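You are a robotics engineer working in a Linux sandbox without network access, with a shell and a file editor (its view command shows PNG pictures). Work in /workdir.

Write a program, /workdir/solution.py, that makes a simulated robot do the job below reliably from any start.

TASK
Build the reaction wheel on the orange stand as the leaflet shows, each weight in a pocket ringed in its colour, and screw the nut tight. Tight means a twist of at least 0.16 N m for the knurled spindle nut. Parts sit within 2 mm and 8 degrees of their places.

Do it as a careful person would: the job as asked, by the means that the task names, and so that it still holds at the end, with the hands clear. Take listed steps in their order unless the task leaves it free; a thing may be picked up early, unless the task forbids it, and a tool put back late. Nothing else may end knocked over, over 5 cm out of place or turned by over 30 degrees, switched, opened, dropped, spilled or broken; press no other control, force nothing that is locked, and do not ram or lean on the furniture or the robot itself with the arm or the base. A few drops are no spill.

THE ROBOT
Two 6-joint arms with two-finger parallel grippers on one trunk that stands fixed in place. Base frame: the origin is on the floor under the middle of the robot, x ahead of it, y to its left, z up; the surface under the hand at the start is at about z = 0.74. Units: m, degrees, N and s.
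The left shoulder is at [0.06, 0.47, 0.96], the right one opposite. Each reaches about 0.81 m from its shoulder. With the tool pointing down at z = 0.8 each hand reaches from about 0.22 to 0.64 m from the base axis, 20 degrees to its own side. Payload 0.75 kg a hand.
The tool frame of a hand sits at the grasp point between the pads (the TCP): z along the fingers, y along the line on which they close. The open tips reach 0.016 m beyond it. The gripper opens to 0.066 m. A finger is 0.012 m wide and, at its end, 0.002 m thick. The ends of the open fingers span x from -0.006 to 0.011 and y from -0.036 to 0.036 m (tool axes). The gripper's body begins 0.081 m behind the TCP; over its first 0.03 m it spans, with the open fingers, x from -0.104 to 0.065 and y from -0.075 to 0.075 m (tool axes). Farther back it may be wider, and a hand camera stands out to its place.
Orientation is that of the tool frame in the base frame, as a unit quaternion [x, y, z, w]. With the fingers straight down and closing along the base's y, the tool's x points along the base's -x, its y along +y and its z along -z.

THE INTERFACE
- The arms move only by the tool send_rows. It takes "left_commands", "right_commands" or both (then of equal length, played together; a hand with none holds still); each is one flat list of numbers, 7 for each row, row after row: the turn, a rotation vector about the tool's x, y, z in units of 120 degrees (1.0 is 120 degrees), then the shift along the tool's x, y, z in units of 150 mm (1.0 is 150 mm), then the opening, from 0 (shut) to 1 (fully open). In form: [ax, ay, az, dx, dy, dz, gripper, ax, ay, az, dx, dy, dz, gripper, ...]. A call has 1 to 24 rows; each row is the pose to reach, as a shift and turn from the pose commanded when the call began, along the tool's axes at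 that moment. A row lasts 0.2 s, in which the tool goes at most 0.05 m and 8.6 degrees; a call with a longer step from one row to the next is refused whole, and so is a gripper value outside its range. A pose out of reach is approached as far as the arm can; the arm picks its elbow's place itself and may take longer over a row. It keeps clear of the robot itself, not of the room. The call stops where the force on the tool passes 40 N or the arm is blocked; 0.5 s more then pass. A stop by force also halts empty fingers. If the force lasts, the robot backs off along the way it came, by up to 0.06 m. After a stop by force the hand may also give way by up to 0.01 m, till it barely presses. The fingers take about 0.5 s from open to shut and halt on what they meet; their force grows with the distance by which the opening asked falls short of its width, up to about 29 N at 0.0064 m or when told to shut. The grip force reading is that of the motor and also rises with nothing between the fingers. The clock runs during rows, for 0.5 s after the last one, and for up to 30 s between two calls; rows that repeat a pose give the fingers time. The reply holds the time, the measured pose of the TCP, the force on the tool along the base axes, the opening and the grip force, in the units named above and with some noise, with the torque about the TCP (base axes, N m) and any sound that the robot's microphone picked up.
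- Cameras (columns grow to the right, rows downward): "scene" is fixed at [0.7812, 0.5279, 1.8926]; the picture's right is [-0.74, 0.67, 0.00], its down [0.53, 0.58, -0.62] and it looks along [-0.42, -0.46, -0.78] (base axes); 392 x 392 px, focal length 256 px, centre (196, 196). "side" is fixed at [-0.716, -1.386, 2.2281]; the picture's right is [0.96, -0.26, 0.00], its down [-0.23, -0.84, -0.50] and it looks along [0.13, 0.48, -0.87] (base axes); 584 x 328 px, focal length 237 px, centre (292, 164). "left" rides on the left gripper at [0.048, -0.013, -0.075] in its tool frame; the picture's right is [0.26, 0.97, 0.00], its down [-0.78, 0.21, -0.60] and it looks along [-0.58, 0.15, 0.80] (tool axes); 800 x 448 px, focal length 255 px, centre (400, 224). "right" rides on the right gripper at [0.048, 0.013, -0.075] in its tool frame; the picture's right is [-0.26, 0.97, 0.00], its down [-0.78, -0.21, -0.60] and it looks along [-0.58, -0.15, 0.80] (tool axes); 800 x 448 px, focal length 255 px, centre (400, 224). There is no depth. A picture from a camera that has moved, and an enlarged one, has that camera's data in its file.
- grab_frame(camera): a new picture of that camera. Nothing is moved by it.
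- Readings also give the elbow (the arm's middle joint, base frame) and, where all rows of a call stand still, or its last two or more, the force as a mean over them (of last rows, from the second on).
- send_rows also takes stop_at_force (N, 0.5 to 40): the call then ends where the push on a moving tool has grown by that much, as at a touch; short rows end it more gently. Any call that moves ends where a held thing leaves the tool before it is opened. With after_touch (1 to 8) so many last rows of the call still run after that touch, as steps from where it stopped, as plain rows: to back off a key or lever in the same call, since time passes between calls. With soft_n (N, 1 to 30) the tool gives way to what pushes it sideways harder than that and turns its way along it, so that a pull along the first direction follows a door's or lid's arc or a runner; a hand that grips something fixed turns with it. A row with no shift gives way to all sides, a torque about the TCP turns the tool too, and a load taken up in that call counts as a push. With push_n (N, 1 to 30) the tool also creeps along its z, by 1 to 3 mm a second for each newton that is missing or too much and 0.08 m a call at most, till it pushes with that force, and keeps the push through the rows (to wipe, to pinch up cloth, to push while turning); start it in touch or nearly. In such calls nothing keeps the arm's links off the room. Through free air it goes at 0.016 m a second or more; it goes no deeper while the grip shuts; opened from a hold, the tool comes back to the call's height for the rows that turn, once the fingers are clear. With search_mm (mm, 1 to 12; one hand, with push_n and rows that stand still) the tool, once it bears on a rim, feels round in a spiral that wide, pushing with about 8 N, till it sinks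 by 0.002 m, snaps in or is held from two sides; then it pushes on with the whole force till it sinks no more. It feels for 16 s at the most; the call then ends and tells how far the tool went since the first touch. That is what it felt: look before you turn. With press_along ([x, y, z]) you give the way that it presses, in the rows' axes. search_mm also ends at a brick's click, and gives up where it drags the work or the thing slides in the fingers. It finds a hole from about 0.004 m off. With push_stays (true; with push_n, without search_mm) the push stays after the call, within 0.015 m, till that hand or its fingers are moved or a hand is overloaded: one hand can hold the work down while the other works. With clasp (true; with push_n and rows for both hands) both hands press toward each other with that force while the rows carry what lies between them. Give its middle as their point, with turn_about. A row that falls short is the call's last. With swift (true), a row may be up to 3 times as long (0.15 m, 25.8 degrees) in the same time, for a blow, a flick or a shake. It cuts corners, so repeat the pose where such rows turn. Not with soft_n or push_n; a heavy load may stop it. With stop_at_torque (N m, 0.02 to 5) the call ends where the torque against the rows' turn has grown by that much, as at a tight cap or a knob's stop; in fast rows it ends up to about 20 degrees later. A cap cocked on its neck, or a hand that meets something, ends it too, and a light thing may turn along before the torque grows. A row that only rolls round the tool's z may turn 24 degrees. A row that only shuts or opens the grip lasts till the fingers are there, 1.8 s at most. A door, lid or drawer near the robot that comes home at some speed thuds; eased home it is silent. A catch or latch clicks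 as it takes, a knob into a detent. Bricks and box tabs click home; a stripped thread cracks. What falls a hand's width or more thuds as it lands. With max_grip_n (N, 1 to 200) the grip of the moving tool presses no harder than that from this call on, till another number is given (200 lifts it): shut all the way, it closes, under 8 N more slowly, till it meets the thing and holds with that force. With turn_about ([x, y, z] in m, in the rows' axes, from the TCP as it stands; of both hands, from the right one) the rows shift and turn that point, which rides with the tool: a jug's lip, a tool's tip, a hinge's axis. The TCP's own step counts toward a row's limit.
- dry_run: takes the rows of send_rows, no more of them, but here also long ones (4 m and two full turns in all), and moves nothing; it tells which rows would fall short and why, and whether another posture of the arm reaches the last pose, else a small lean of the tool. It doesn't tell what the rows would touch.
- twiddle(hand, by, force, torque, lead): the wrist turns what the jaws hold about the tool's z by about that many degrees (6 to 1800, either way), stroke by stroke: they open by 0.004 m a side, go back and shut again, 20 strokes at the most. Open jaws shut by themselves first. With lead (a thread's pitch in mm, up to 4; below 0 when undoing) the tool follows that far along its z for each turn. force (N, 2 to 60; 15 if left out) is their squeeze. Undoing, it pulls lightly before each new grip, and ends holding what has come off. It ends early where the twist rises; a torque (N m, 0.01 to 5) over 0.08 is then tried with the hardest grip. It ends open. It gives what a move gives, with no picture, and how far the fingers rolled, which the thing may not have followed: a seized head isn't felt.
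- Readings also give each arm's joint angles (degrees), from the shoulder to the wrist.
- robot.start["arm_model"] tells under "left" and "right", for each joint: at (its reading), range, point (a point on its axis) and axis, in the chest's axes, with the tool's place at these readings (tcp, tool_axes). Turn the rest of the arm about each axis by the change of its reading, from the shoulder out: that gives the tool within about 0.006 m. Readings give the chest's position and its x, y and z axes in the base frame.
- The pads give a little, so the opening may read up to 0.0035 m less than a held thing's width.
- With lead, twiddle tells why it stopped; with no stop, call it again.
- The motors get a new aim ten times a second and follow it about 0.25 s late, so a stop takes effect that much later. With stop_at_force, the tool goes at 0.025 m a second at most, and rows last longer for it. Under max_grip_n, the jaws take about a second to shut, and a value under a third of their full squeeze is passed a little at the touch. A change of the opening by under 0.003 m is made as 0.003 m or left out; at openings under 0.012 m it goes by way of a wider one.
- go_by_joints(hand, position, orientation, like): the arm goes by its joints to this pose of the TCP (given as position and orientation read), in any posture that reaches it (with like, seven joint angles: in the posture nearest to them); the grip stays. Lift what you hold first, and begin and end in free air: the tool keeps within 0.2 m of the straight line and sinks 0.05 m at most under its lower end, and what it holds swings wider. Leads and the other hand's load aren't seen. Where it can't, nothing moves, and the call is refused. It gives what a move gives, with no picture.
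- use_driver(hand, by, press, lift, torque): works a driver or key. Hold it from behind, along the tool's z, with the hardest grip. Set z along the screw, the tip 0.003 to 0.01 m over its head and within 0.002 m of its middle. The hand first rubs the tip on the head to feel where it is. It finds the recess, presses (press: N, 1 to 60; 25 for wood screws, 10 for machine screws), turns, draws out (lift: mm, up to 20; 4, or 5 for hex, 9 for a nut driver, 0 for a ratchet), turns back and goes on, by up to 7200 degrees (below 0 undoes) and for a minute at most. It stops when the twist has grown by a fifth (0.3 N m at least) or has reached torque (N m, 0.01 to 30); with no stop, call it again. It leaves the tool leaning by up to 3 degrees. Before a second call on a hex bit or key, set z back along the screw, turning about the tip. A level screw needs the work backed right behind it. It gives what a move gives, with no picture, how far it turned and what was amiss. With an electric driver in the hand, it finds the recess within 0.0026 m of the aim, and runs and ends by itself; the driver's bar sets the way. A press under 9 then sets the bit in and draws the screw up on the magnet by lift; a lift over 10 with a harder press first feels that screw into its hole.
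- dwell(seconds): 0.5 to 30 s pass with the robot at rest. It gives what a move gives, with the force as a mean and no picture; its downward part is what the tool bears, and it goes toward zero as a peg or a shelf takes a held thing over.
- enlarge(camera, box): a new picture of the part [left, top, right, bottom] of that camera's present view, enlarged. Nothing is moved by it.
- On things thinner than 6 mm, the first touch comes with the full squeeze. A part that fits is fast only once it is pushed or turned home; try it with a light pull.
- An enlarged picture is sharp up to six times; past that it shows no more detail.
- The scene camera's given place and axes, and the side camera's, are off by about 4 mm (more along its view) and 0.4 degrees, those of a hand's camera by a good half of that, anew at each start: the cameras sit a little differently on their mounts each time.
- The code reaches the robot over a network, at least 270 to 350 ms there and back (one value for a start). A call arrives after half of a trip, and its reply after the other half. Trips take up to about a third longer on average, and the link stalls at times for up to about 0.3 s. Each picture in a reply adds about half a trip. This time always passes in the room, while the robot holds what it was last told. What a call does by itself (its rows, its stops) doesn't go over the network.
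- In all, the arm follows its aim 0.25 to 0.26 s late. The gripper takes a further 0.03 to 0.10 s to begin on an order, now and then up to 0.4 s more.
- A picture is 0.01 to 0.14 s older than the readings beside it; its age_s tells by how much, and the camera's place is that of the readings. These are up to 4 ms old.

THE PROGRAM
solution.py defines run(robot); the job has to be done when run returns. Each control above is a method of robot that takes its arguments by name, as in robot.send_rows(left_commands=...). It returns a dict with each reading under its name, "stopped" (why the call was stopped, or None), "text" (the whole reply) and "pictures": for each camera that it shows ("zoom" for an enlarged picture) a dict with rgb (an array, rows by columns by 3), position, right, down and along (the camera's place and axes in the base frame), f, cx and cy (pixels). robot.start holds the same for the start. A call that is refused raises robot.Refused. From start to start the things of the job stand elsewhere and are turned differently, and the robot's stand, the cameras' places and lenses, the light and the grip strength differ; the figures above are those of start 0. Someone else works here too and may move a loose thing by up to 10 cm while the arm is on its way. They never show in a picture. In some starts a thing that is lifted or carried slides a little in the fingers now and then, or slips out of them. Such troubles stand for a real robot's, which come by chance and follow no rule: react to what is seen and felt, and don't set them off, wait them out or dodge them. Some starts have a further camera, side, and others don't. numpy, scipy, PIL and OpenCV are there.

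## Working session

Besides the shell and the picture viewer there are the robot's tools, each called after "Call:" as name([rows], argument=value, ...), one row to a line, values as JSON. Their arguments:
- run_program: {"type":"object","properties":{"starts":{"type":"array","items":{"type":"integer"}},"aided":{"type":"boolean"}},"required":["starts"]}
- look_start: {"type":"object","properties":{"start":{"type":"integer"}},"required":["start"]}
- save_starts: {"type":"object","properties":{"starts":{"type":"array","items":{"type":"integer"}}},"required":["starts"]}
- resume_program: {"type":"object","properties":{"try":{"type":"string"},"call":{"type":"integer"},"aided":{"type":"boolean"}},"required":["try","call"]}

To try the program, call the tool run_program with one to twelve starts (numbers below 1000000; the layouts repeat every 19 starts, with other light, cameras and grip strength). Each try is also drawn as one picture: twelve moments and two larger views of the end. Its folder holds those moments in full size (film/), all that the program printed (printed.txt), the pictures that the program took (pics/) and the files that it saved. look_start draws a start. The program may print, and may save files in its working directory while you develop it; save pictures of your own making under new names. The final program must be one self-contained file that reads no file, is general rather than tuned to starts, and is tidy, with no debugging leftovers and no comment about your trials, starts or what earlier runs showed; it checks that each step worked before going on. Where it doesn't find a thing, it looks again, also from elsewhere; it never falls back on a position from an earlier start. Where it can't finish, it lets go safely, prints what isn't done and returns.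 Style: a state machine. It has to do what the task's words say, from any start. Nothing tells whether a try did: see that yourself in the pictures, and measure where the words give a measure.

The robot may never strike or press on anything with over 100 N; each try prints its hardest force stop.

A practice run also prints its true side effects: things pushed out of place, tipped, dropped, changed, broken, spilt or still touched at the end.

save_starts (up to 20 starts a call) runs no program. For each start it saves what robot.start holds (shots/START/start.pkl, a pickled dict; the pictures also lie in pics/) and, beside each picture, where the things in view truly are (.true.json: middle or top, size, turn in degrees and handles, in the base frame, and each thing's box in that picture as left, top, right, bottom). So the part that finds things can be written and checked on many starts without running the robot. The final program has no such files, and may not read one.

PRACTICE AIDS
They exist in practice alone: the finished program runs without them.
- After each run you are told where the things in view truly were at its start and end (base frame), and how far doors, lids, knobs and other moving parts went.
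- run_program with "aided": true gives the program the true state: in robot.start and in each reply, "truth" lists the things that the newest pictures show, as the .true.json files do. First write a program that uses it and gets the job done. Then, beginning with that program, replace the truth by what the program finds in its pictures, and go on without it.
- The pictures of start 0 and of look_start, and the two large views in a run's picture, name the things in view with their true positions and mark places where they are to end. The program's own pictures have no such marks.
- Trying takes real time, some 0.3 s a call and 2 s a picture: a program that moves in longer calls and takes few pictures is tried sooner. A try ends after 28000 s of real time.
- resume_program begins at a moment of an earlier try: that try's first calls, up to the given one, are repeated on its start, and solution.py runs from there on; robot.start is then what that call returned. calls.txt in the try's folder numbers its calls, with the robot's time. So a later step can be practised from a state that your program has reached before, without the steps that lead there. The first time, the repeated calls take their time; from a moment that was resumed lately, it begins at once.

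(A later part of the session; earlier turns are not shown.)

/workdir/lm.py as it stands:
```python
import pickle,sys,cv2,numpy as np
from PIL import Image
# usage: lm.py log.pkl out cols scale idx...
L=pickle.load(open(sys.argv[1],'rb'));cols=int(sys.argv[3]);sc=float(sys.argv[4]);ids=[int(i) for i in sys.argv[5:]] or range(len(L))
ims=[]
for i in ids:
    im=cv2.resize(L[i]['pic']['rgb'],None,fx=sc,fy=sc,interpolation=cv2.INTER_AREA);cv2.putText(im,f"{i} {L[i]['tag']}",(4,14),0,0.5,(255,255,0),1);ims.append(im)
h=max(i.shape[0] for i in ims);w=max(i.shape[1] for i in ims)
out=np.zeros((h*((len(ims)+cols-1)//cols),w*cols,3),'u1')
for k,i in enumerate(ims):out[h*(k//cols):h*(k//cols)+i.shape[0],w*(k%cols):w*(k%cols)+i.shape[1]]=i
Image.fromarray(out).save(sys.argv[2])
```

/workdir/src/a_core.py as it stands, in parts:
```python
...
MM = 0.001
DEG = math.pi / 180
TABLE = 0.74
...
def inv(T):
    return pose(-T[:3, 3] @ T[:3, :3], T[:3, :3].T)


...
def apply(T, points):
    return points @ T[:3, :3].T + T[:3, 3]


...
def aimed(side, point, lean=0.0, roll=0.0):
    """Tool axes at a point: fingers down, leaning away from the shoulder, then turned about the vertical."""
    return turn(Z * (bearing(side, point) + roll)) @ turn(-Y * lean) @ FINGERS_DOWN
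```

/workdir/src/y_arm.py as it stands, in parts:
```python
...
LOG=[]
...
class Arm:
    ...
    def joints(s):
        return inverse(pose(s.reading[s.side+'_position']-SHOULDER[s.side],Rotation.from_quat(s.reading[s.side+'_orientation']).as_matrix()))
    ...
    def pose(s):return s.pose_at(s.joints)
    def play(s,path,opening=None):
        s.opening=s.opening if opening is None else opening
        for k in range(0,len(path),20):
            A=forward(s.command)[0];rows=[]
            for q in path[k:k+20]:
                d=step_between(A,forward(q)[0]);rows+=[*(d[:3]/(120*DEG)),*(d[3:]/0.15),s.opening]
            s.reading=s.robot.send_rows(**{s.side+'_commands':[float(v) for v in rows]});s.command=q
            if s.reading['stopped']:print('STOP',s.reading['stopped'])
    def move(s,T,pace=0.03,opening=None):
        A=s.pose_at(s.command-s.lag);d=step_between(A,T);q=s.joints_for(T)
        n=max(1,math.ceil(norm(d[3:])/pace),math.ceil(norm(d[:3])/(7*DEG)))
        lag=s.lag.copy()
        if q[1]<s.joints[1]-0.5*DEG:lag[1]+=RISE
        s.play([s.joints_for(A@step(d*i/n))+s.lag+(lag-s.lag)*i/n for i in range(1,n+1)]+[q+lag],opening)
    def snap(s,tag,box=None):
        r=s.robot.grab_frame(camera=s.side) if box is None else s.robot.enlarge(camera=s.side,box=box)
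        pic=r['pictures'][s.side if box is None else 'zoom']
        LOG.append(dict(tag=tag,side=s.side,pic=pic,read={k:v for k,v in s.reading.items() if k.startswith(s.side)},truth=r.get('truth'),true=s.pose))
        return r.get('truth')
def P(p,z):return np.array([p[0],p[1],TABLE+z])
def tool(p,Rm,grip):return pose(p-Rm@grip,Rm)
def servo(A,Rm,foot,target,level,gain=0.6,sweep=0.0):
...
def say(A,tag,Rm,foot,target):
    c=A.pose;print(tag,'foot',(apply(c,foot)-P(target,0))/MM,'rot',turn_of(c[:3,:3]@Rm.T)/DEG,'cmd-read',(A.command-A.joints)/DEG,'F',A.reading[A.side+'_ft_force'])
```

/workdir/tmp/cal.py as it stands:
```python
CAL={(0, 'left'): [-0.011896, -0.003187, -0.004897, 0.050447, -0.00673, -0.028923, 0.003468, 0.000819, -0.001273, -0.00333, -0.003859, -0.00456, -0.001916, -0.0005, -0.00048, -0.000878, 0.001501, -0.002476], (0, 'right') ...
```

```bash
cd /workdir && cat runs/013_start0/printed.txt | sed 's/array//g' | cut -c1-140
```

```text
TRIAL (0, 0) 0
hover foot [ -0.12   0.09 104.  ] rot [0.14 0.08 0.21] cmd-read [-0.07 -0.21  1.    0.34 -1.04 -0.18] F [-1.7, 0.2, 0.0]
 0 foot [ -0.35  -0.2  102.79] rot [0.18 0.19 0.21] cmd-read [-0.02 -0.45  1.49  0.32 -1.51  0.08] F [-0.2, 1.2, 0.5]
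 1 foot [ -0.14  -0.39 100.59] rot [ 0.19  0.2  -0.16] cmd-read [ 0.01 -0.56  1.88  0.3  -1.76 -0.13] F [0.3, 0.0, 0.6]
 2 foot [-0.82  0.09 94.09] rot [ 0.18  0.2  -0.22] cmd-read [ 0.04 -0.5   1.36  0.3  -1.24 -0.26] F [1.5, -0.2, 1.2]
 3 foot [-1.11  0.59 92.18] rot [ 0.18  0.21 -0.24] cmd-read [ 0.05 -0.34  1.36  0.29 -1.57 -0.4 ] F [-0.7, 0.8, 7.7]
 4 foot [-0.78  0.93 86.58] rot [0.13 0.1  0.07] cmd-read [ 0.03 -0.42  0.74  0.26 -0.96 -0.25] F [0.8, -0.7, 1.2]
TRIAL (0.7, 0) 0
hover foot [  1.02  -1.17 101.65] rot [-0.3  -0.11  0.04] cmd-read [ 0.05 -0.34  1.38  0.46 -1.25 -0.3 ] F [0.8, -0.2, 1.6]
 0 foot [-0.21 -0.31 98.26] rot [-0.11  0.07  0.01] cmd-read [ 0.08 -0.22  0.78  0.59 -0.71 -0.27] F [-1.6, 1.2, -0.5]
 1 foot [-0.69  0.28 95.86] rot [0.12 0.35 0.01] cmd-read [ 0.08 -0.44  1.02  0.67 -1.24 -0.27] F [-3.4, 3.4, -1.0]
 2 foot [ 0.23  0.4  93.71] rot [ 0.25  0.05 -0.12] cmd-read [ 0.14 -0.47  1.08  0.46 -1.31 -0.31] F [-2.0, 1.3, 3.9]
 3 foot [ 0.56  0.18 93.22] rot [ 0.21 -0.05 -0.12] cmd-read [ 0.18 -0.4   1.27  0.32 -1.56 -0.32] F [-0.2, -0.7, 9.6]
 4 foot [-0.2  -0.06 92.22] rot [ 0.16 -0.16  0.  ] cmd-read [ 0.3  -0.08  0.85  0.17 -1.34 -0.12] F [-1.5, 1.3, 11.2]
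 5 foot [-0.3   0.03 92.22] rot [ 0.15 -0.16  0.11] cmd-read [ 0.39  0.07  0.59  0.04 -1.3   0.1 ] F [-7.4, 5.3, 8.5]
 6 foot [-0.35 -0.02 92.23] rot [-0.17  0.23 -0.25] cmd-read [ 0.3   0.06  0.49  0.41 -1.33 -0.35] F [-10.1, 7.8, 6.6]
 7 foot [-0.26 -0.03 92.33] rot [-0.18  0.22 -0.03] cmd-read [ 0.27  0.07  0.34  0.58 -1.3  -0.34] F [-8.4, 5.8, 5.8]
 8 foot [-0.17 -0.08 92.35] rot [-0.03  0.29 -0.02] cmd-read [ 0.27 -0.13  0.53  0.68 -1.57 -0.35] F [-11.1, 7.5, 5.0]
 9 foot [-0.08 -0.18 92.45] rot [-0.03  0.29 -0.01] cmd-read [ 0.26 -0.17  0.68  0.8  -1.77 -0.39] F [-9.4, 7.8, 5.4]
 10 foot [ 0.12 -0.28 92.55] rot [-0.03  0.29 -0.01] cmd-read [ 0.24 -0.23  0.91  0.92 -2.   -0.43] F [-12.5, 8.8, 6.2]
 11 foot [ 0.42 -0.08 92.85] rot [-0.03  0.29 -0.01] cmd-read [ 0.2  -0.26  1.17  1.05 -2.27 -0.5 ] F [-9.1, 6.9, 8.0]
 12 foot [ 0.59 -0.12 92.76] rot [-0.11  0.07 -0.02] cmd-read [ 0.18 -0.07  0.96  1.1  -2.03 -0.54] F [-4.9, 3.5, 12.8]
 13 foot [ 0.53 -0.11 92.86] rot [ 0.36 -0.25  0.27] cmd-read [ 0.39 -0.1   1.03  0.6  -2.13  0.03] F [-10.6, 7.3, 8.5]
 14 foot [ 0.51 -0.23 92.94] rot [ 0.26 -0.21  0.02] cmd-read [ 0.47 -0.09  1.03  0.44 -2.12  0.05] F [-10.7, 7.7, 8.2]
 15 foot [ 0.62 -0.22 92.94] rot [ 0.27 -0.2  -0.13] cmd-read [ 0.56 -0.12  1.09  0.23 -2.14  0.03] F [-10.1, 7.8, 8.1]
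 16 foot [ 0.63 -0.17 92.98] rot [ 0.    0.03 -0.34] cmd-read [ 0.51 -0.13  1.15  0.39 -2.2  -0.33] F [-6.2, 3.1, 9.6]
 17 foot [ 0.7  -0.21 93.06] rot [-0.11  0.08 -0.23] cmd-read [ 0.47 -0.11  1.18  0.51 -2.2  -0.48] F [-6.5, 4.0, 10.9]
TRIAL (0, -1) 0
hover foot [  6.04   0.22 107.17] rot [-0.6  -0.6   0.33] cmd-read [-0.01 -0.48  1.7   0.47 -1.73 -0.39] F [0.5, -0.4, 0.4]
 0 foot [  1.12  -0.87 103.35] rot [-0.3  -0.11  0.2 ] cmd-read [-0.15 -0.47  1.22  0.64 -0.94 -0.36] F [-0.9, 0.0, -0.1]
 1 foot [ -0.85  -0.31 100.29] rot [0.18 0.19 0.19] cmd-read [-0.09 -0.57  1.23  0.55 -1.31 -0.18] F [0.4, 0.7, 0.0]
 2 foot [-1.28 -1.31 98.51] rot [0.24 0.04 0.07] cmd-read [ 0.08 -0.57  1.23  0.4  -1.41  0.  ] F [0.5, -0.3, 0.4]
 3 foot [-1.11 -1.76 96.81] rot [ 0.15 -0.17  0.04] cmd-read [ 0.23 -0.43  0.99  0.23 -1.22  0.19] F [-1.5, 1.6, 0.2]
 4 foot [-0.73 -1.68 96.4 ] rot [ 0.05 -0.13 -0.11] cmd-read [ 0.29 -0.4   1.06  0.2  -1.36  0.13] F [-1.8, 1.1, -0.5]
 5 foot [-0.21 -1.35 95.82] rot [ 0.16 -0.17 -0.11] cmd-read [ 0.36 -0.43  1.24  0.02 -1.57  0.17] F [-2.2, 1.7, 0.2]
 6 foot [ 1.05 -1.55 93.83] rot [-0.45 -0.16 -0.14] cmd-read [ 0.19 -0.32  0.87  0.36 -0.85 -0.15] F [0.8, -0.8, 1.4]
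 7 foot [ 0.64 -1.19 93.84] rot [-0.3  -0.1  -0.13] cmd-read [ 0.14 -0.22  0.93  0.44 -0.98 -0.28] F [-3.8, 2.7, 1.7]
 8 foot [ 0.61 -1.17 93.84] rot [-0.26  0.01 -0.12] cmd-read [ 0.07 -0.24  1.01  0.58 -0.96 -0.44] F [-3.7, 3.4, 1.3]
 9 foot [ 0.56 -1.   93.8 ] rot [ 0.05 -0.13  0.24] cmd-read [ 0.12 -0.29  1.12  0.37 -1.01 -0.07] F [-3.1, 2.0, 1.1]
 10 foot [ 0.46 -0.8  93.9 ] rot [ 0.05 -0.13  0.24] cmd-read [ 0.12 -0.22  1.08  0.3  -0.96  0.08] F [-4.0, 2.1, 2.3]
 11 foot [ 0.47 -0.69 93.9 ] rot [ 0.05 -0.12  0.02] cmd-read [ 0.11 -0.21  1.03  0.23 -0.9   0.01] F [-3.8, 2.5, 2.9]
 12 foot [ 0.34 -0.66 93.89] rot [ 0.1  -0.01 -0.12] cmd-read [ 0.1  -0.31  1.19  0.19 -1.05 -0.12] F [-3.9, 2.5, 2.2]
 13 foot [ 0.34 -0.66 93.89] rot [ 0.1  -0.01 -0.12] cmd-read [ 0.09 -0.31  1.28  0.14 -1.12 -0.19] F [-3.0, 3.8, 2.5]
 14 foot [ 0.34 -0.66 93.89] rot [ 0.1  -0.01 -0.12] cmd-read [ 0.08 -0.31  1.37  0.09 -1.19 -0.26] F [-1.7, 3.5, 2.9]
 15 foot [ 0.35 -0.7  93.85] rot [-0.07  0.18  0.04] cmd-read [-0.02 -0.37  1.56  0.29 -1.35 -0.31] F [-3.1, 2.4, 4.0]
 16 foot [ 0.35 -0.7  93.85] rot [-0.07  0.18  0.04] cmd-read [-0.09 -0.36  1.72  0.39 -1.48 -0.37] F [-2.5, 1.8, 4.6]
 17 foot [ 0.47 -0.85 93.74] rot [-0.22  0.11  0.03] cmd-read [-0.18 -0.26  1.65  0.57 -1.35 -0.48] F [3.0, -1.9, 9.7]
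TRIAL (-1, 1) 0
hover foot [ -3.38   0.7  102.36] rot [ 0.12  0.34 -0.08] cmd-read [ 0.09 -0.49  1.02  0.45 -1.09 -0.3 ] F [-4.2, 3.3, -0.5]
 0 foot [ -0.81   0.97 100.97] rot [ 0.04  0.14 -0.19] cmd-read [ 0.06 -0.67  1.37  0.5  -1.34 -0.53] F [1.0, -0.8, -0.4]
 1 foot [ 0.32  1.64 99.53] rot [ 0.12 -0.27  0.25] cmd-read [ 0.03 -0.46  1.26  0.22 -1.1  -0.18] F [1.3, -1.4, 0.8]
 2 foot [-0.5   1.75 96.72] rot [ 0.16 -0.16  0.23] cmd-read [ 0.04 -0.41  0.99  0.09 -0.86 -0.02] F [0.9, -0.4, 0.2]
 3 foot [-1.22  1.02 95.75] rot [-0.07  0.18 -0.24] cmd-read [-0.01 -0.48  1.34  0.35 -1.32 -0.44] F [-0.7, 0.2, 0.1]
 4 foot [-0.91  0.57 95.14] rot [-0.21  0.12 -0.24] cmd-read [-0.05 -0.4   1.43  0.53 -1.32 -0.66] F [0.9, -0.6, 0.7]
 5 foot [-0.86  1.82 92.59] rot [ 0.09 -0.01  0.35] cmd-read [-0.07 -0.3   1.07  0.36 -1.02 -0.2 ] F [-2.2, 2.2, 0.2]
 6 foot [-0.85  1.53 92.29] rot [ 0.09 -0.01  0.1 ] cmd-read [-0.07 -0.27  1.32  0.31 -1.4  -0.24] F [0.0, -1.2, 0.5]
 7 foot [-1.26  1.48 91.11] rot [0.24 0.05 0.09] cmd-read [-0.03 -0.36  1.38  0.19 -1.51 -0.12] F [-0.8, 0.0, 1.1]
 8 foot [-1.05  1.42 89.79] rot [ 0.09 -0.01  0.08] cmd-read [-0.04 -0.26  1.25  0.17 -1.41 -0.1 ] F [-1.2, 0.5, 0.9]
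TRIAL (1, -1) 0
hover foot [  1.52  -2.08 105.09] rot [-0.04 -0.09 -0.01] cmd-read [ 0.02 -0.72  1.8   0.22 -1.56 -0.13] F [1.0, 0.1, 0.9]
 0 foot [  0.68  -1.62 102.3 ] rot [ 0.15  0.08 -0.03] cmd-read [ 0.11 -0.99  2.04  0.16 -1.65 -0.06] F [1.5, -1.7, 0.1]
 1 foot [-0.05 -0.71 97.99] rot [0.18 0.19 0.08] cmd-read [ 0.13 -0.86  1.72  0.17 -1.55  0.04] F [-0.1, -0.2, 1.1]
 2 foot [ 0.61 -1.08 97.48] rot [-0.    0.03 -0.08] cmd-read [ 0.13 -0.73  1.79  0.19 -1.66 -0.08] F [-0.5, 0.8, 0.5]
 3 foot [ 0.84 -1.81 97.08] rot [-0.05 -0.08 -0.09] cmd-read [ 0.2  -0.72  2.02  0.17 -1.84 -0.06] F [0.1, 0.5, 1.4]
 4 foot [ 0.41 -1.09 94.38] rot [-0.01  0.03 -0.11] cmd-read [ 0.2  -0.65  1.64  0.2  -1.54 -0.13] F [0.1, -0.8, 1.3]
 5 foot [ 0.99 -1.23 93.98] rot [-0.09 -0.18 -0.23] cmd-read [ 0.23 -0.48  1.59  0.14 -1.54 -0.28] F [1.2, -1.3, 4.4]
 6 foot [ 1.06 -1.26 93.86] rot [-0.19 -0.14 -0.23] cmd-read [ 0.21 -0.37  1.37  0.22 -1.31 -0.46] F [1.7, -2.0, 10.6]
 7 foot [ 1.1  -1.28 93.97] rot [-0.24 -0.25 -0.13] cmd-read [ 0.21 -0.15  0.93  0.23 -0.88 -0.49] F [-0.1, -0.8, 7.6]
 8 foot [ 1.1  -1.28 93.97] rot [-0.24 -0.25 -0.13] cmd-read [ 0.22 -0.14  0.54  0.24 -0.48 -0.57] F [0.2, -0.9, 4.6]
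 9 foot [ 0.51 -0.59 94.78] rot [-0.01  0.03 -0.  ] cmd-read [ 0.21 -0.25  0.53  0.26 -0.71 -0.53] F [-5.8, 3.8, -1.4]
 10 foot [ 0.89 -0.24 95.99] rot [0.14 0.09 0.17] cmd-read [ 0.18 -0.43  0.73  0.19 -1.   -0.39] F [-4.2, 3.9, -0.3]
 11 foot [ 0.88 -0.54 96.99] rot [0.14 0.09 0.18] cmd-read [ 0.18 -0.5   0.84  0.16 -1.11 -0.27] F [-3.9, 3.5, -0.8]
 12 foot [ 1.43 -0.91 96.98] rot [-0.05 -0.08  0.17] cmd-read [ 0.15 -0.45  0.63  0.17 -0.76 -0.2 ] F [0.9, -0.4, 0.2]
 13 foot [ 1.33 -0.91 96.78] rot [-0.05 -0.08  0.16] cmd-read [ 0.14 -0.44  0.53  0.16 -0.63 -0.11] F [2.1, -1.7, 0.3]
 14 foot [ 1.3  -0.79 96.58] rot [-0.01  0.02  0.17] cmd-read [ 0.11 -0.54  0.66  0.18 -0.75 -0.05] F [1.6, -1.7, -0.9]
 15 foot [ 1.3  -0.69 96.48] rot [-0.01  0.02  0.17] cmd-read [ 0.07 -0.51  0.68  0.2  -0.78  0.02] F [-0.8, 1.3, 0.0]
 16 foot [ 1.59 -1.02 97.8 ] rot [ 0.15  0.09 -0.17] cmd-read [ 0.08 -0.77  1.48  0.13 -1.46 -0.2 ] F [-4.3, 3.9, 0.3]
 17 foot [ 1.59 -1.02 97.7 ] rot [ 0.15  0.09 -0.17] cmd-read [ 0.08 -0.84  1.73  0.09 -1.53 -0.3 ] F [0.1, -0.7, -0.1]
TRIAL (-2, 2) 0
hover foot [ -1.64   1.12 110.86] rot [-0.42 -0.42 -0.29] cmd-read [ 0.11 -0.04  0.82  0.21 -0.85 -0.4 ] F [-0.6, 0.2, 1.1]
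 0 foot [ -3.95   3.05 104.96] rot [0.2  0.56 0.19] cmd-read [ 0.08 -0.19  0.23  0.4  -0.63 -0.28] F [-4.3, 4.5, -0.2]
 1 foot [ -3.28   2.41 104.36] rot [0.12 0.34 0.18] cmd-read [ 0.09 -0.16  0.55  0.45 -1.15 -0.17] F [-0.1, 0.9, 0.3]
 2 foot [ -2.63   1.94 103.75] rot [-0.07  0.17  0.06] cmd-read [ 0.08 -0.06  0.64  0.56 -1.28 -0.22] F [-1.4, 2.2, 0.6]
 3 foot [ -1.02   1.84 100.2 ] rot [ 0.06 -0.12  0.14] cmd-read [ 0.08 -0.35  0.86  0.38 -1.14 -0.06] F [0.4, 1.1, 0.7]
 4 foot [-1.01  1.89 99.48] rot [-0.09 -0.18  0.13] cmd-read [ 0.04 -0.12  0.9   0.38 -1.11 -0.03] F [-0.2, -0.5, 1.1]
 5 foot [-1.41  2.33 96.2 ] rot [ 0.05 -0.12  0.1 ] cmd-read [ 0.04 -0.18  0.78  0.28 -0.94  0.03] F [1.6, -0.5, 0.4]
 6 foot [-0.87  1.85 95.79] rot [-0.14 -0.29  0.09] cmd-read [ 0.01 -0.03  0.81  0.25 -0.84  0.06] F [0.7, -0.4, 1.0]
 7 foot [-2.23  2.55 93.59] rot [ 0.1  -0.   -0.17] cmd-read [ 0.03 -0.01  0.67  0.2  -0.93 -0.12] F [-4.3, 2.2, 1.4]
 8 foot [-2.07  0.83 92.13] rot [-0.27  0.01 -0.18] cmd-read [ 0.04 -0.1   0.85  0.45 -0.89 -0.26] F [0.8, -0.2, 1.5]
 9 foot [-2.07  1.32 90.83] rot [-0.27  0.02 -0.09] cmd-read [ 0.01  0.02  0.75  0.59 -0.79 -0.34] F [-0.6, -0.4, 1.5]
 10 foot [-1.89  1.52 89.79] rot [ 0.05 -0.11 -0.3 ] cmd-read [ 0.1  -0.04  0.93  0.39 -0.91 -0.48] F [0.0, -0.3, 0.9]
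TRIAL (1, -1) 1
hover foot [  1.53  -1.48 105.6 ] rot [ 0.2   0.19 -0.09] cmd-read [ 0.04 -0.59  1.99  0.47 -1.8  -0.35] F [0.7, -0.6, 1.1]
 0 foot [  0.91  -0.86 102.49] rot [ 0.24  0.3  -0.12] cmd-read [ 0.03 -1.06  2.54  0.47 -2.23 -0.48] F [-0.2, -0.6, 0.5]
 1 foot [-1.31  0.86 90.59] rot [0.41 0.48 0.13] cmd-read [ 0.04 -0.92  0.97  0.46 -1.06 -0.29] F [2.2, -1.3, -0.6]
 2 foot [-1.07  0.74 90.1 ] rot [0.37 0.37 0.12] cmd-read [ 0.05 -0.81  0.85  0.42 -1.42 -0.2 ] F [-0.3, 0.8, -0.6]
 3 foot [-1.06  0.77 87.78] rot [0.21 0.31 0.2 ] cmd-read [ 0.03 -0.67  0.26  0.47 -1.27 -0.08] F [-1.1, 1.6, 3.1]
TRIAL (1.5, 1.5) 1
hover foot [  2.97  -0.1  104.69] rot [-0.58 -0.85  0.05] cmd-read [ 0.11 -0.04  0.91  0.35 -1.14 -0.13] F [0.8, -0.1, 1.2]
 0 foot [  0.53   2.18 100.  ] rot [ 0.11 -0.01  0.06] cmd-read [ 0.15  0.14 -0.06  0.26 -0.37 -0.02] F [-3.5, 3.4, -0.3]
 1 foot [ 0.52  2.02 98.92] rot [0.26 0.05 0.06] cmd-read [ 0.22 -0.02  0.19  0.13 -0.86  0.11] F [-4.6, 4.7, -0.3]
 2 foot [ 1.77  0.99 98.39] rot [-0.08 -0.19  0.15] cmd-read [ 0.23  0.01  0.3   0.14 -0.78  0.24] F [-1.2, 0.7, -0.1]
 3 foot [ 1.81  0.77 97.89] rot [-0.12 -0.29  0.04] cmd-read [ 0.28  0.16  0.16  0.07 -0.58  0.28] F [-1.6, 1.8, 0.1]
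 4 foot [ 2.03  1.03 97.53] rot [-0.39 -0.04 -0.47] cmd-read [ 0.16  0.2   0.08  0.39 -0.39 -0.38] F [-1.1, 1.9, -0.3]
 5 foot [ 1.59  1.88 94.85] rot [ 0.03  0.4  -0.2 ] cmd-read [ 0.07 -0.28  0.57  0.5  -0.83 -0.49] F [0.1, -0.3, -0.2]
 6 foot [ 2.27  2.15 93.98] rot [0.05 0.14 0.14] cmd-read [-0.   -0.1   0.92  0.47 -1.19 -0.33] F [0.5, -0.6, 5.0]
 7 foot [ 2.6   2.03 93.88] rot [0.   0.04 0.14] cmd-read [-0.07  0.    1.21  0.46 -1.38 -0.32] F [0.8, -0.5, 9.7]
 8 foot [ 2.7   1.71 94.01] rot [ 0.02 -0.22  0.13] cmd-read [-0.06  0.15  1.19  0.3  -1.23 -0.21] F [0.2, 0.5, 7.9]
 9 foot [ 2.17  1.7  93.95] rot [-0.34 -0.2   0.11] cmd-read [-0.15  0.51  0.54  0.5  -0.6  -0.29] F [-2.5, 1.5, 5.1]
 10 foot [-1.03  1.06 87.85] rot [ 0.73  0.36 -0.24] cmd-read [ 0.22 -0.45  0.85  0.1  -1.01 -0.13] F [-4.6, 3.4, -0.2]
TRIAL (-2, -1.5) 1
hover foot [ -2.84  -2.1  105.31] rot [ 0.2  -0.07 -0.3 ] cmd-read [ 0.07 -0.04  0.73  0.24 -0.84 -0.37] F [-1.0, 0.5, 0.3]
 0 foot [ -2.42  -2.45 104.82] rot [ 0.15 -0.18  0.09] cmd-read [ 0.26 -0.01  0.86  0.01 -0.91 -0.06] F [0.9, -0.5, 0.7]
 1 foot [ -3.46  -1.48 100.35] rot [ 0.2   0.55 -0.06] cmd-read [ 0.2  -0.38  0.96  0.3  -1.12 -0.25] F [-4.3, 3.3, -0.4]
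 2 foot [-2.86 -1.29 94.14] rot [-0.04  0.28 -0.13] cmd-read [ 0.15 -0.26  0.54  0.44 -0.72 -0.43] F [0.9, -0.9, 6.2]
 3 foot [-2.76 -1.39 94.14] rot [-0.04  0.28 -0.13] cmd-read [ 0.13 -0.22  0.81  0.56 -1.17 -0.55] F [-2.3, 2.4, 4.9]
 4 foot [-2.57 -1.34 94.1 ] rot [0.23 0.04 0.23] cmd-read [ 0.23 -0.14  1.07  0.33 -1.59 -0.13] F [-4.6, 2.4, 2.6]
 5 foot [-0.71 -2.64 93.89] rot [-0.24 -0.51  0.21] cmd-read [ 0.25  0.11  1.01  0.24 -1.12  0.03] F [0.5, -1.5, 11.3]
 6 foot [-0.64 -2.67 93.87] rot [-0.34 -0.47  0.2 ] cmd-read [ 0.25  0.22  0.89  0.26 -0.74  0.14] F [1.5, -0.9, 9.1]
 7 foot [-0.73 -2.65 93.97] rot [-0.34 -0.47 -0.05] cmd-read [ 0.26  0.34  0.72  0.24 -0.34  0.02] F [-2.3, 0.0, 5.9]
 8 foot [-1.44  1.51 90.35] rot [0.2  0.57 0.01] cmd-read [-0.1  -0.18  0.86  0.46 -0.82 -0.34] F [-2.7, 2.3, -0.4]
 9 foot [-1.76  0.88 88.33] rot [ 0.09  0.61 -0.15] cmd-read [-0.28 -0.19  1.27  0.7  -1.48 -0.72] F [0.0, -0.2, 1.7]
TRIAL (0, 0) 0
hover foot [ -1.24   0.42 103.89] rot [ 0.19  0.19 -0.05] cmd-read [ 0.1  -0.02  0.71  0.35 -0.94 -0.18] F [0.8, 0.8, 0.7]
 0 foot [-1.55  0.52 98.99] rot [ 0.46  0.58 -0.05] cmd-read [ 0.15 -0.56  1.05  0.37 -1.45 -0.18] F [-5.1, 3.1, -0.5]
 1 foot [-0.72  0.18 92.48] rot [ 0.18  0.2  -0.13] cmd-read [ 0.17 -0.48  0.62  0.35 -0.86 -0.27] F [0.5, -0.7, 5.6]
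 2 foot [-0.82  0.28 92.28] rot [ 0.18  0.2  -0.13] cmd-read [ 0.19 -0.36  0.86  0.34 -1.32 -0.33] F [-0.5, 0.6, 9.1]
 3 foot [-0.82  0.38 92.18] rot [ 0.18  0.2  -0.13] cmd-read [ 0.2  -0.25  1.1   0.33 -1.79 -0.39] F [-1.2, 1.5, 11.1]
 4 foot [-0.82  0.37 92.08] rot [0.18 0.2  0.01] cmd-read [ 0.22 -0.16  1.34  0.33 -2.25 -0.31] F [-5.6, 4.2, 10.1]
 5 foot [-0.69  0.35 91.99] rot [0.14 0.09 0.01] cmd-read [ 0.24  0.03  1.41  0.29 -2.53 -0.28] F [-5.4, 4.7, 12.5]
 6 foot [-0.69  0.35 91.99] rot [0.14 0.09 0.01] cmd-read [ 0.26  0.13  1.44  0.26 -2.73 -0.25] F [-10.7, 9.2, 12.2]
 7 foot [-0.69  0.35 91.99] rot [0.14 0.09 0.01] cmd-read [ 0.28  0.23  1.39  0.23 -2.8  -0.22] F [-10.4, 8.1, 12.5]
 8 foot [-0.13  0.03 91.76] rot [-0.2  -0.14 -0.06] cmd-read [ 0.25  0.53  0.82  0.32 -2.21 -0.33] F [-8.7, 7.3, 16.5]
 9 foot [-0.19  0.   91.77] rot [-0.24 -0.25 -0.03] cmd-read [ 0.26  0.68  0.24  0.32 -1.71 -0.33] F [-9.3, 7.4, 14.6]
 10 foot [-0.23  0.02 91.86] rot [-0.2  -0.14  0.09] cmd-read [ 0.24  0.57 -0.05  0.38 -1.48 -0.25] F [-11.6, 11.1, 8.1]
 11 foot [-0.23  0.02 92.06] rot [-0.2  -0.14  0.09] cmd-read [ 0.24  0.58 -0.42  0.42 -1.17 -0.21] F [-11.9, 8.3, 5.7]
 12 foot [ 0.29 -0.43 93.06] rot [-0.11  0.07  0.02] cmd-read [ 0.2   0.15  0.16  0.53 -1.61 -0.27] F [-10.8, 8.2, 6.0]
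 13 foot [ 0.53 -0.55 93.26] rot [-0.16 -0.04  0.01] cmd-read [ 0.19  0.16  0.14  0.57 -1.4  -0.29] F [-8.9, 6.6, 5.9]
 14 foot [ 0.53 -0.57 93.4 ] rot [ 0.1  -0.02  0.03] cmd-read [ 0.24 -0.06  0.64  0.45 -1.73 -0.19] F [-9.4, 6.2, 3.8]
 15 foot [ 0.57 -0.59 93.4 ] rot [ 0.05 -0.12 -0.02] cmd-read [ 0.28  0.05  0.74  0.36 -1.69 -0.17] F [-7.8, 6.0, 5.5]
 16 foot [ 0.67 -0.59 93.4 ] rot [ 0.05 -0.12 -0.02] cmd-read [ 0.31  0.03  0.99  0.29 -1.77 -0.14] F [-4.7, 3.7, 8.3]
 17 foot [ 0.69 -0.63 93.28] rot [-0.09 -0.18 -0.14] cmd-read [ 0.31  0.17  0.93  0.29 -1.55 -0.27] F [-2.0, 2.2, 12.9]
 dn foot [ 0.49 -0.54 93.28] rot [-0.09 -0.19  0.01] cmd-read [ 0.32  0.25  0.83  0.28 -1.47 -0.14] F [-8.9, 5.1, 8.2]
 dn foot [ 0.49 -0.54 93.28] rot [-0.09 -0.19  0.01] cmd-read [ 0.33  0.25  0.82  0.28 -1.43 -0.13] F [-8.1, 5.5, 8.4]
 dn foot [ 0.49 -0.54 93.28] rot [-0.09 -0.19  0.01] cmd-read [ 0.33  0.25  0.81  0.27 -1.39 -0.12] F [-7.0, 4.2, 8.9]
 dn foot [ 0.49 -0.54 93.18] rot [-0.09 -0.19  0.01] cmd-read [ 0.34  0.24  0.8   0.26 -1.33 -0.11] F [-6.5, 4.7, 9.2]
 dn foot [ 0.49 -0.44 93.18] rot [-0.09 -0.19  0.01] cmd-read [ 0.34  0.27  0.76  0.25 -1.28 -0.11] F [-2.0, 1.3, 12.5]
 dn foot [ 0.39 -0.34 92.98] rot [-0.09 -0.18  0.  ] cmd-read [ 0.34  0.3   0.65  0.24 -1.17 -0.11] F [-2.3, 2.1, 12.2]
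 dn foot [ 0.29 -0.34 92.88] rot [-0.09 -0.18  0.  ] cmd-read [ 0.35  0.33  0.58  0.23 -1.11 -0.1 ] F [-2.6, 1.7, 11.3]
 dn foot [ 0.27 -0.19 92.8 ] rot [ 0.05 -0.12  0.01] cmd-read [ 0.37  0.2   0.8   0.15 -1.31 -0.06] F [-3.0, 2.0, 10.6]
[{'name': 'pocketed reaction wheel', 'centre': [0.492, 0.11, 0.805], 'size': [0.099, 0.099, 0.023], 'yaw': -89.0, 'tilt': 0, 'foot_top_z': [
```

```bash
cd /workdir && tail -3 runs/013_start0/calls.txt; cat > src/x6.py <<'EOF'
def force(A):return A.reading[A.side+'_ft_force'][2]
def lower(A,Rm,foot,tg,z,S):
    level=apply(A.pose,foot)[2];fs=[]
    for k in range(15):
        here=apply(A.pose,foot)
        if here[2]<z+0.001:break
        level=max(level-0.0025,here[2]-0.006);servo(A,Rm,foot,tg,level,gain=0.5);say(A,' low',Rm,foot,S);fs.append(force(A))
        if fs[-1]>4:break
    return level,np.median(fs)
def run(robot):
    L=Arm(robot,'left',CAL[0,'left'])
    L.command=L.joints+np.array([0,-1.6,-0.2,0,-0.3,0])*DEG
    S=np.array([0.49203,0.10995]);N=np.array([0.51292,0.22908]);Rm=aimed('left',N);foot=np.array([0,0,18.])*MM
    L.move(tool(P(N,0.13),Rm,foot),opening=0.65);L.move(tool(P(N,0.012),Rm,foot),0.01)
    L.lag[1]=(L.command-L.joints)[1];lower(L,Rm,foot,N,TABLE+0.001,N);L.play([L.command]*3,0)
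    foot=apply(inv(L.pose),P(N,0));foot[1]=0;print(foot/MM)
    L.move(tool(P(N,0.13),Rm,foot),0.015);L.snap('up',[280,110,520,244])
    Rm=aimed('left',S);L.move(tool(P(S,0.125),Rm,foot));L.move(tool(P(S,0.108),Rm,foot),0.005);L.lag[1]=(L.command-L.joints)[1]
    level,f0=lower(L,Rm,foot,S,TABLE+0.096,S);L.snap('ready');L.snap('readyz',[280,110,520,244])
    for k in range(8):
        level+=np.clip((force(L)-f0-4)*0.0006,-0.002,0.002)
        servo(L,Rm,foot,S,level,gain=0,sweep=0.001*max(0,k-1)*0.6);say(L,' seek',Rm,foot,S)
    L.snap('onz',[280,110,520,244]);print([t for t in L.snap('on') if 'nut' in t['name']])
    for k in range(3):
        L.reading=robot.twiddle(hand='left',by=720 if k<2 else 1800,force=15,torque=0.25,lead=1.25);print(L.reading['text'].split('\n')[:3],[l for l in L.reading['text'].split('\n')[3:] if not l.startswith(('right','left_','chest'))]);say(L,'tw',Rm,foot,S)
        print([t for t in L.snap('tw') if 'nut' in t['name']]);L.snap('twz',[280,110,520,244])
    pickle.dump(LOG,open('log.pkl','wb'))
EOF
cat src/a_core.py tmp/cal.py src/y_arm.py src/x6.py > solution.py
```

```text
394 491.7 s send_rows
395 493.7 s send_rows
396 494.0 s grab_frame
```

Call:
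resume_program(try="013_start0", call=395, aided=true)

```text
start 0: the program ran to its end; ended at 740 s after 40 calls; force stops 0; side effects: rw cover is still touched; rw nut is still touched; picture: runs/014_start0/film.png
truly, at the start (base frame, m): spacer ring middle [0.4, 0.207, 0.745], turned -93.0 degrees; pocketed reaction wheel middle [0.555, 0.369, 0.751], turned -61.0 degrees; brass rim weight middle [0.371, -0.063, 0.75], turned -86.0 degrees; steel rim weight middle [0.369, 0.055, 0.75], turned -113.0 degrees; aluminium rim weight middle [0.327, -0.113, 0.75], turned -63.0 degrees; steel rim weight middle [0.552, -0.109, 0.75], turned -74.0 degrees; brass rim weight middle [0.382, -0.005, 0.75], turned -55.0 degrees; steel rim weight middle [0.397, -0.145, 0.75], turned -106.0 degrees; steel rim weight middle [0.497, -0.061, 0.75], turned -85.0 degrees; clamp disc middle [0.589, -0.025, 0.746], turned -84.0 degrees; knurled spindle nut middle [0.513, 0.229, 0.747], turned -57.0 degrees
truly, at the end (base frame, m): pocketed reaction wheel middle [0.492, 0.11, 0.805], turned -94.0 degrees; brass rim weight middle [0.371, -0.063, 0.75], turned -86.0 degrees; aluminium rim weight middle [0.327, -0.113, 0.75], turned -63.0 degrees; brass rim weight middle [0.495, 0.147, 0.807], turned -24.0 degrees; steel rim weight middle [0.397, -0.145, 0.75], turned -106.0 degrees; aluminium rim weight middle [0.573, 0.045, 0.75], turned -112.0 degrees; clamp disc middle [0.492, 0.11, 0.823], turned -58.0 degrees; knurled spindle nut middle [0.492, 0.11, 0.838], turned 116.0 degrees; leaflet middle [0.773, 0.233, 0.873], turned -95.0 degrees
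.63  0.17] F [-0.4, -0.6, 9.6]
 seek foot [-1.19  0.84 95.27] rot [0.26 0.42 0.01] cmd-read [-0.03  0.38  0.36  0.15 -1.09  0.18] F [-5.3, 3.9, 5.8]
 seek foot [-1.19  0.84 95.27] rot [0.26 0.42 0.01] cmd-read [-0.03  0.35  0.29  0.15 -0.99  0.18] F [-4.7, 5.1, 5.4]
 seek foot [-1.24  0.77 95.27] rot [ 0.07  0.25 -0.15] cmd-read [-0.04  0.61 -0.28  0.19 -0.43 -0.01] F [-6.6, 5.5, 2.9]
 seek foot [-1.09  0.78 95.09] rot [ 0.14  0.1  -0.27] cmd-read [ 0.01  0.7  -0.29  0.04 -0.44 -0.05] F [-2.1, 1.5, 7.4]
 seek foot [-1.09  0.68 95.09] rot [ 0.14  0.1  -0.27] cmd-read [ 0.01  0.6  -0.41  0.04 -0.22 -0.04] F [-5.7, 4.7, 2.7]
 seek foot [-1.04  0.68 94.87] rot [ 0.08  0.25 -0.26] cmd-read [-0.04  0.55 -0.13  0.19 -0.53 -0.12] F [-5.8, 4.3, 3.3]
 seek foot [-0.58  0.63 94.38] rot [-0.01  0.04 -0.17] cmd-read [-0.04  0.7  -0.35  0.12 -0.24 -0.01] F [-2.4, 1.8, 6.8]
 seek foot [-0.55  0.57 94.07] rot [ 0.08  0.25 -0.15] cmd-read [-0.07  0.36  0.01  0.19 -0.47 -0.03] F [-2.9, 2.0, 4.8]
[{'name': 'knurled spindle nut', 'centre': [0.492, 0.11, 0.842], 'size': [0.03, 0.03, 0.015], 'yaw': -67.0, 'tilt': 0, 'foot_top_z': [0.835, 0.85]}]
['time: 601.0', 'left_position: [0.492, 0.1127, 0.8498]', 'left_orientation: [0.324, 0.946, -0.02, -0.017]'] ['fingers rolled: 720.0', 'strokes: 6']
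tw foot [-1.15  0.67 89.21] rot [0.37 0.19 2.39] cmd-read [ 0.06  0.09 -0.44 -0.07  0.09  2.68] F [-3.5, 3.0, -0.8]
[{'name': 'knurled spindle nut', 'centre': [0.492, 0.11, 0.84], 'size': [0.03, 0.03, 0.015], 'yaw': -52.0, 'tilt': 0, 'foot_top_z': [0.832, 0.847]}]
['time: 650.4', 'left_position: [0.4914, 0.1132, 0.84]', 'left_orientation: [0.933, 0.358, -0.026, 0.006]'] ['fingers rolled: 551.0', 'strokes: 6', 'stopped: the twist at the wrist rose to the torque asked for']
tw foot [ 1.03  1.19 79.38] rot [ -0.     0.28 -97.9 ] cmd-read [  0.02  -0.11  -1.96   0.05   1.96 -97.68] F [2.1, -1.2, 2.2]
[{'name': 'knurled spindle nut', 'centre': [0.492, 0.11, 0.838], 'size': [0.03, 0.03, 0.015], 'yaw': 116.0, 'tilt': 0, 'foot_top_z': [0.831, 0.846]}]
['time: 739.3', 'left_position: [0.4803, 0.1138, 0.8373]', 'left_orientation: [0.27, 0.962, -0.015, -0.024]'] ['fingers rolled: 100.0', 'strokes: 3', 'stopped: the grip shut on nothing']
tw foot [-13.01   1.72  76.69] rot [1.   0.64 8.69] cmd-read [ 0.78  1.27 -5.13 -0.18  2.84  9.73] F [-1.1, 5.9, 3.5]
[{'name': 'knurled spindle nut', 'centre': [0.492, 0.11, 0.838], 'size': [0.03, 0.03, 0.015], 'yaw': 116.0, 'tilt': 0, 'foot_top_z': [0.831, 0.846]}]
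```

```bash
cd /workdir && cat runs/014_start0/printed.txt | sed 's/array//g' | cut -c1-400 | head -24; python3 lm.py runs/014_start0/log.pkl tmp/m.png 3 0.66
```

```text
 low foot [-2.38  0.73  9.74] rot [-0.22  0.43  0.1 ] cmd-read [-0.15  0.7  -0.61  0.62  0.3  -0.24] F [-1.7, 1.4, 0.0]
 low foot [-2.57  1.35  7.47] rot [0.17 0.56 0.1 ] cmd-read [-0.14  0.61 -0.6   0.51 -0.32 -0.12] F [-3.4, 0.6, 0.7]
 low foot [-1.24  0.66  5.97] rot [-0.01  0.37  0.09] cmd-read [-0.19  0.62 -0.53  0.65 -0.49 -0.21] F [-2.4, 1.9, 1.9]
 low foot [-0.84  0.64  3.37] rot [-0.01  0.37  0.08] cmd-read [-0.25  0.54 -0.43  0.76 -0.57 -0.29] F [-3.0, 1.7, 1.0]
 low foot [-0.45  0.32  0.56] rot [-0.02  0.37  0.07] cmd-read [-0.29  0.42 -0.22  0.88 -0.82 -0.35] F [-2.3, 1.9, 1.8]
[ 1.81  0.   17.42]
 low foot [  1.17  -0.74 106.48] rot [ 0.14 -0.53  0.07] cmd-read [ 0.01  0.4  -0.41  0.03  0.29  0.19] F [0.8, -0.9, 0.7]
 low foot [  0.32  -0.21 104.36] rot [ 0.23 -0.32  0.06] cmd-read [ 0.08  0.47 -0.35 -0.13  0.11  0.3 ] F [1.0, -1.2, 0.7]
 low foot [ -0.2    0.25 101.99] rot [-0.01  0.03  0.04] cmd-read [-0.01  0.55 -0.51  0.08  0.14  0.2 ] F [1.2, -1.3, 0.7]
 low foot [  0.26  -0.09 101.8 ] rot [-0.09 -0.18 -0.01] cmd-read [ 0.01  0.73 -0.49  0.03  0.12  0.19] F [1.0, 0.3, 0.9]
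 low foot [-0.39  0.2  99.17] rot [0.12 0.35 0.04] cmd-read [-0.04  0.31 -0.1   0.18 -0.26  0.18] F [-3.9, 3.6, 0.5]
 low foot [ 0.39 -0.01 98.8 ] rot [ 0.14  0.09 -0.  ] cmd-read [-0.02  0.4   0.42  0.06 -0.73  0.18] F [-0.5, -0.7, 1.7]
 low foot [-1.19  0.84 95.17] rot [0.26 0.42 0.01] cmd-read [-0.03  0.48  0.05  0.15 -0.63  0.17] F [-0.4, -0.6, 9.6]
 seek foot [-1.19  0.84 95.27] rot [0.26 0.42 0.01] cmd-read [-0.03  0.38  0.36  0.15 -1.09  0.18] F [-5.3, 3.9, 5.8]
 seek foot [-1.19  0.84 95.27] rot [0.26 0.42 0.01] cmd-read [-0.03  0.35  0.29  0.15 -0.99  0.18] F [-4.7, 5.1, 5.4]
 seek foot [-1.24  0.77 95.27] rot [ 0.07  0.25 -0.15] cmd-read [-0.04  0.61 -0.28  0.19 -0.43 -0.01] F [-6.6, 5.5, 2.9]
 seek foot [-1.09  0.78 95.09] rot [ 0.14  0.1  -0.27] cmd-read [ 0.01  0.7  -0.29  0.04 -0.44 -0.05] F [-2.1, 1.5, 7.4]
 seek foot [-1.09  0.68 95.09] rot [ 0.14  0.1  -0.27] cmd-read [ 0.01  0.6  -0.41  0.04 -0.22 -0.04] F [-5.7, 4.7, 2.7]
 seek foot [-1.04  0.68 94.87] rot [ 0.08  0.25 -0.26] cmd-read [-0.04  0.55 -0.13  0.19 -0.53 -0.12] F [-5.8, 4.3, 3.3]
 seek foot [-0.58  0.63 94.38] rot [-0.01  0.04 -0.17] cmd-read [-0.04  0.7  -0.35  0.12 -0.24 -0.01] F [-2.4, 1.8, 6.8]
 seek foot [-0.55  0.57 94.07] rot [ 0.08  0.25 -0.15] cmd-read [-0.07  0.36  0.01  0.19 -0.47 -0.03] F [-2.9, 2.0, 4.8]
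[{'name': 'knurled spindle nut', 'centre': [0.492, 0.11, 0.842], 'size': [0.03, 0.03, 0.015], 'yaw': -67.0, 'tilt': 0, 'foot_top_z': [0.835, 0.85]}]
['time: 601.0', 'left_position: [0.492, 0.1127, 0.8498]', 'left_orientation: [0.324, 0.946, -0.02, -0.017]'] ['fingers rolled: 720.0', 'strokes: 6']
tw foot [-1.15  0.67 89.21] rot [0.37 0.19 2.39] cmd-read [ 0.06  0.09 -0.44 -0.07  0.09  2.68] F [-3.5, 3.0, -0.8]
```

View /workdir/tmp/m.png

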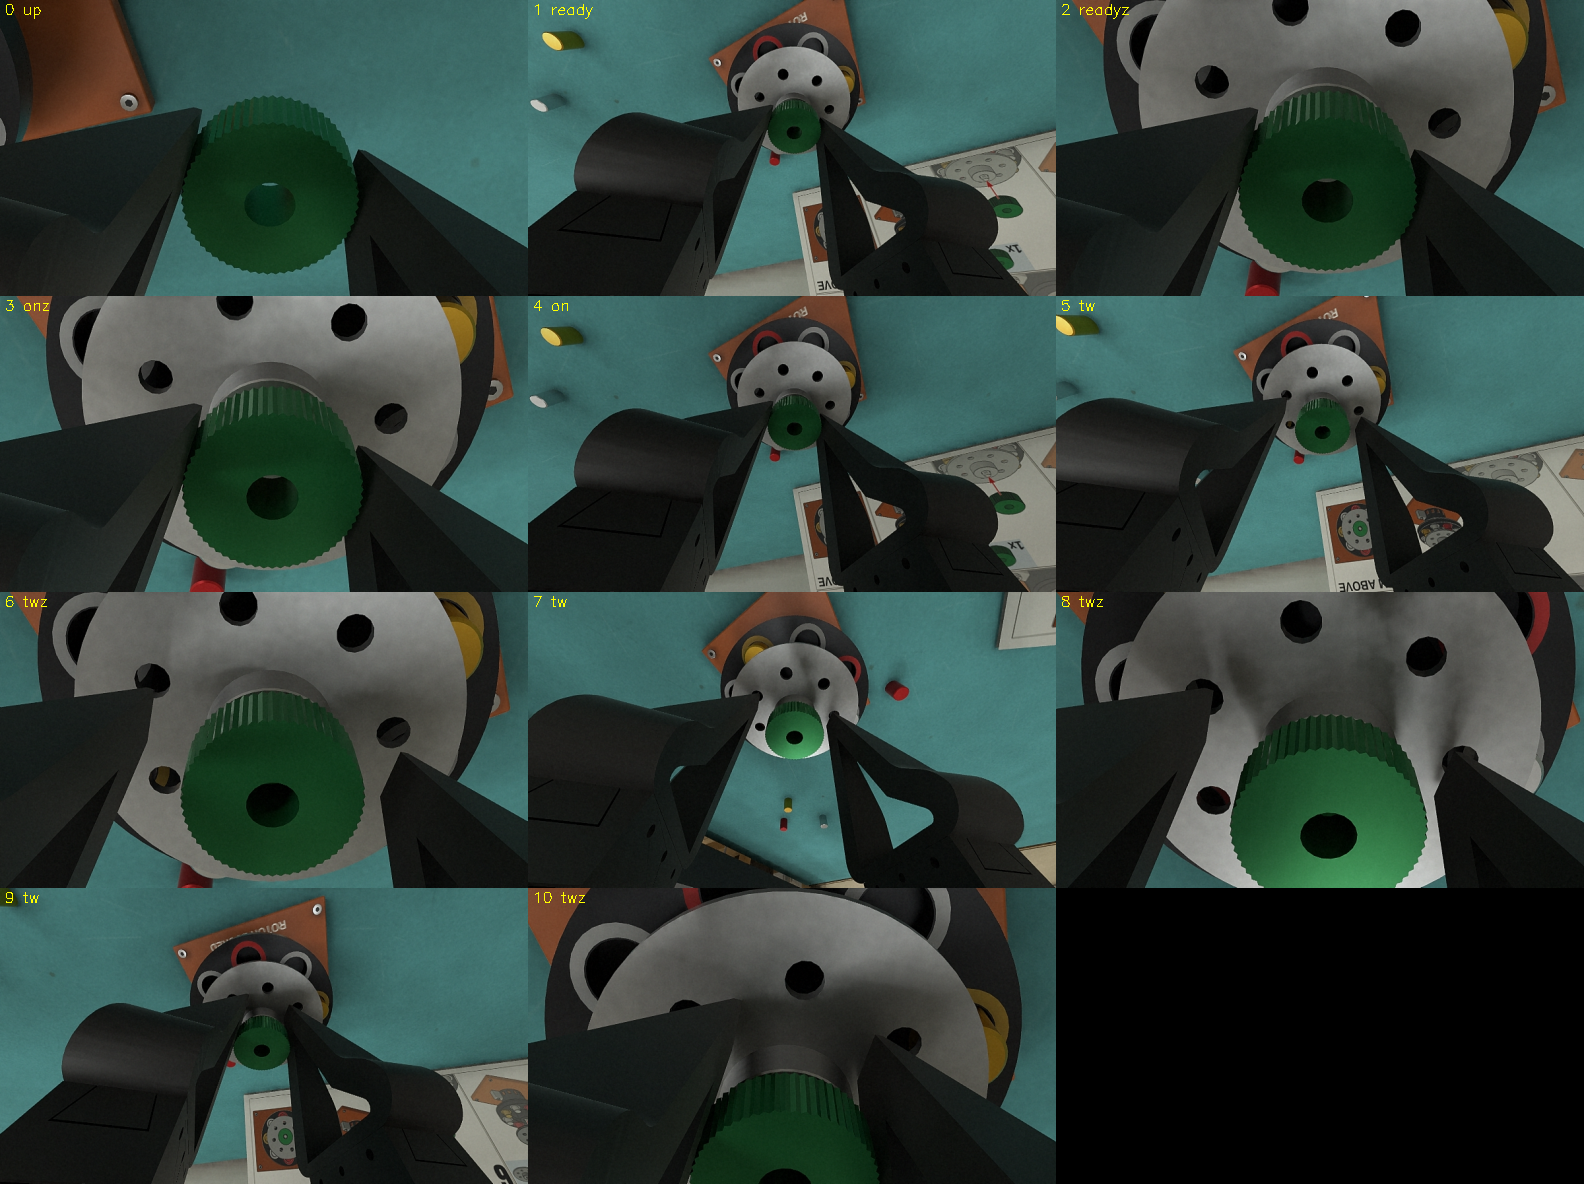

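```bash
cd /workdir && grep -n -B4 twiddle runs/014_start0/calls.txt | head; sed -i 's/def play(s,path,opening=None):/def play(s,path,opening=None,**kw):/; s/for v in rows\]});/for v in rows]},**kw);/' src/y_arm.py; cat > src/x7.py <<'EOF'
def run(robot):
    L=Arm(robot,'left',CAL[0,'left']);L.opening=0
    L.command=L.joints+np.array([0,0.3,0.0,0,-0.3,0])*DEG
    S=np.array([0.49203,0.10995]);Rm=aimed('left',S);foot=np.array([0,0,18.])*MM
    roll=np.eye(6)[5]
    def show(tag):
        print(tag,'roll %.1f'%(L.joints[5]/DEG),'lag',(L.command-L.joints)/DEG,'foot',(apply(L.pose,foot)-P(S,0))/MM,L.reading['left_wrist_torque'],L.reading['left_ft_force'],L.reading['left_finger_gap'],L.reading['left_grip_force'],[l for l in L.reading['text'].split('\n') if not l.startswith(('right','left','chest','time'))])
    def spin(a,n,**k):L.play([L.command+roll*a*DEG*i/n for i in range(1,n+1)],**k)
    def nut():print([(t['yaw'],t['foot_top_z']) for t in L.snap('n') if 'nut' in t['name']])
    show('start');spin(90,6);show('first');nut()
    for k in range(7):
        L.play([L.command]*2,0.6);show(' open');spin(-180,9);show(' back')
        L.play([L.command]*6,0,max_grip_n=10);show(' shut')
        if k<5:spin(180,10);show('stroke')
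        else:
            for i in range(18):
                spin(10,1);show('  s')
                if abs(L.reading['left_wrist_torque'][2])>0.12:break
            else:continue
            nut()
            for i in range(14):spin(2,1);show('  t')
            nut()
            L.play([L.command]*6,0,max_grip_n=20);show(' harder')
            for i in range(14):
                spin(2,1);show('  t')
                if abs(L.reading['left_wrist_torque'][2])>0.5:break
            nut();L.play([L.command]*2,0.6);show(' open');nut();break
        nut()
EOF
cat src/a_core.py tmp/cal.py src/y_arm.py src/x7.py > solution.py
```

```text
423-423 544.6 s send_rows
424-424 548.8 s send_rows
425-425 549.0 s enlarge
426-426 549.5 s grab_frame
427:427 601.0 s twiddle
428-428 601.3 s grab_frame
429-429 601.8 s enlarge
430:430 650.4 s twiddle
431-431 650.7 s grab_frame
432-432 651.1 s enlarge
```

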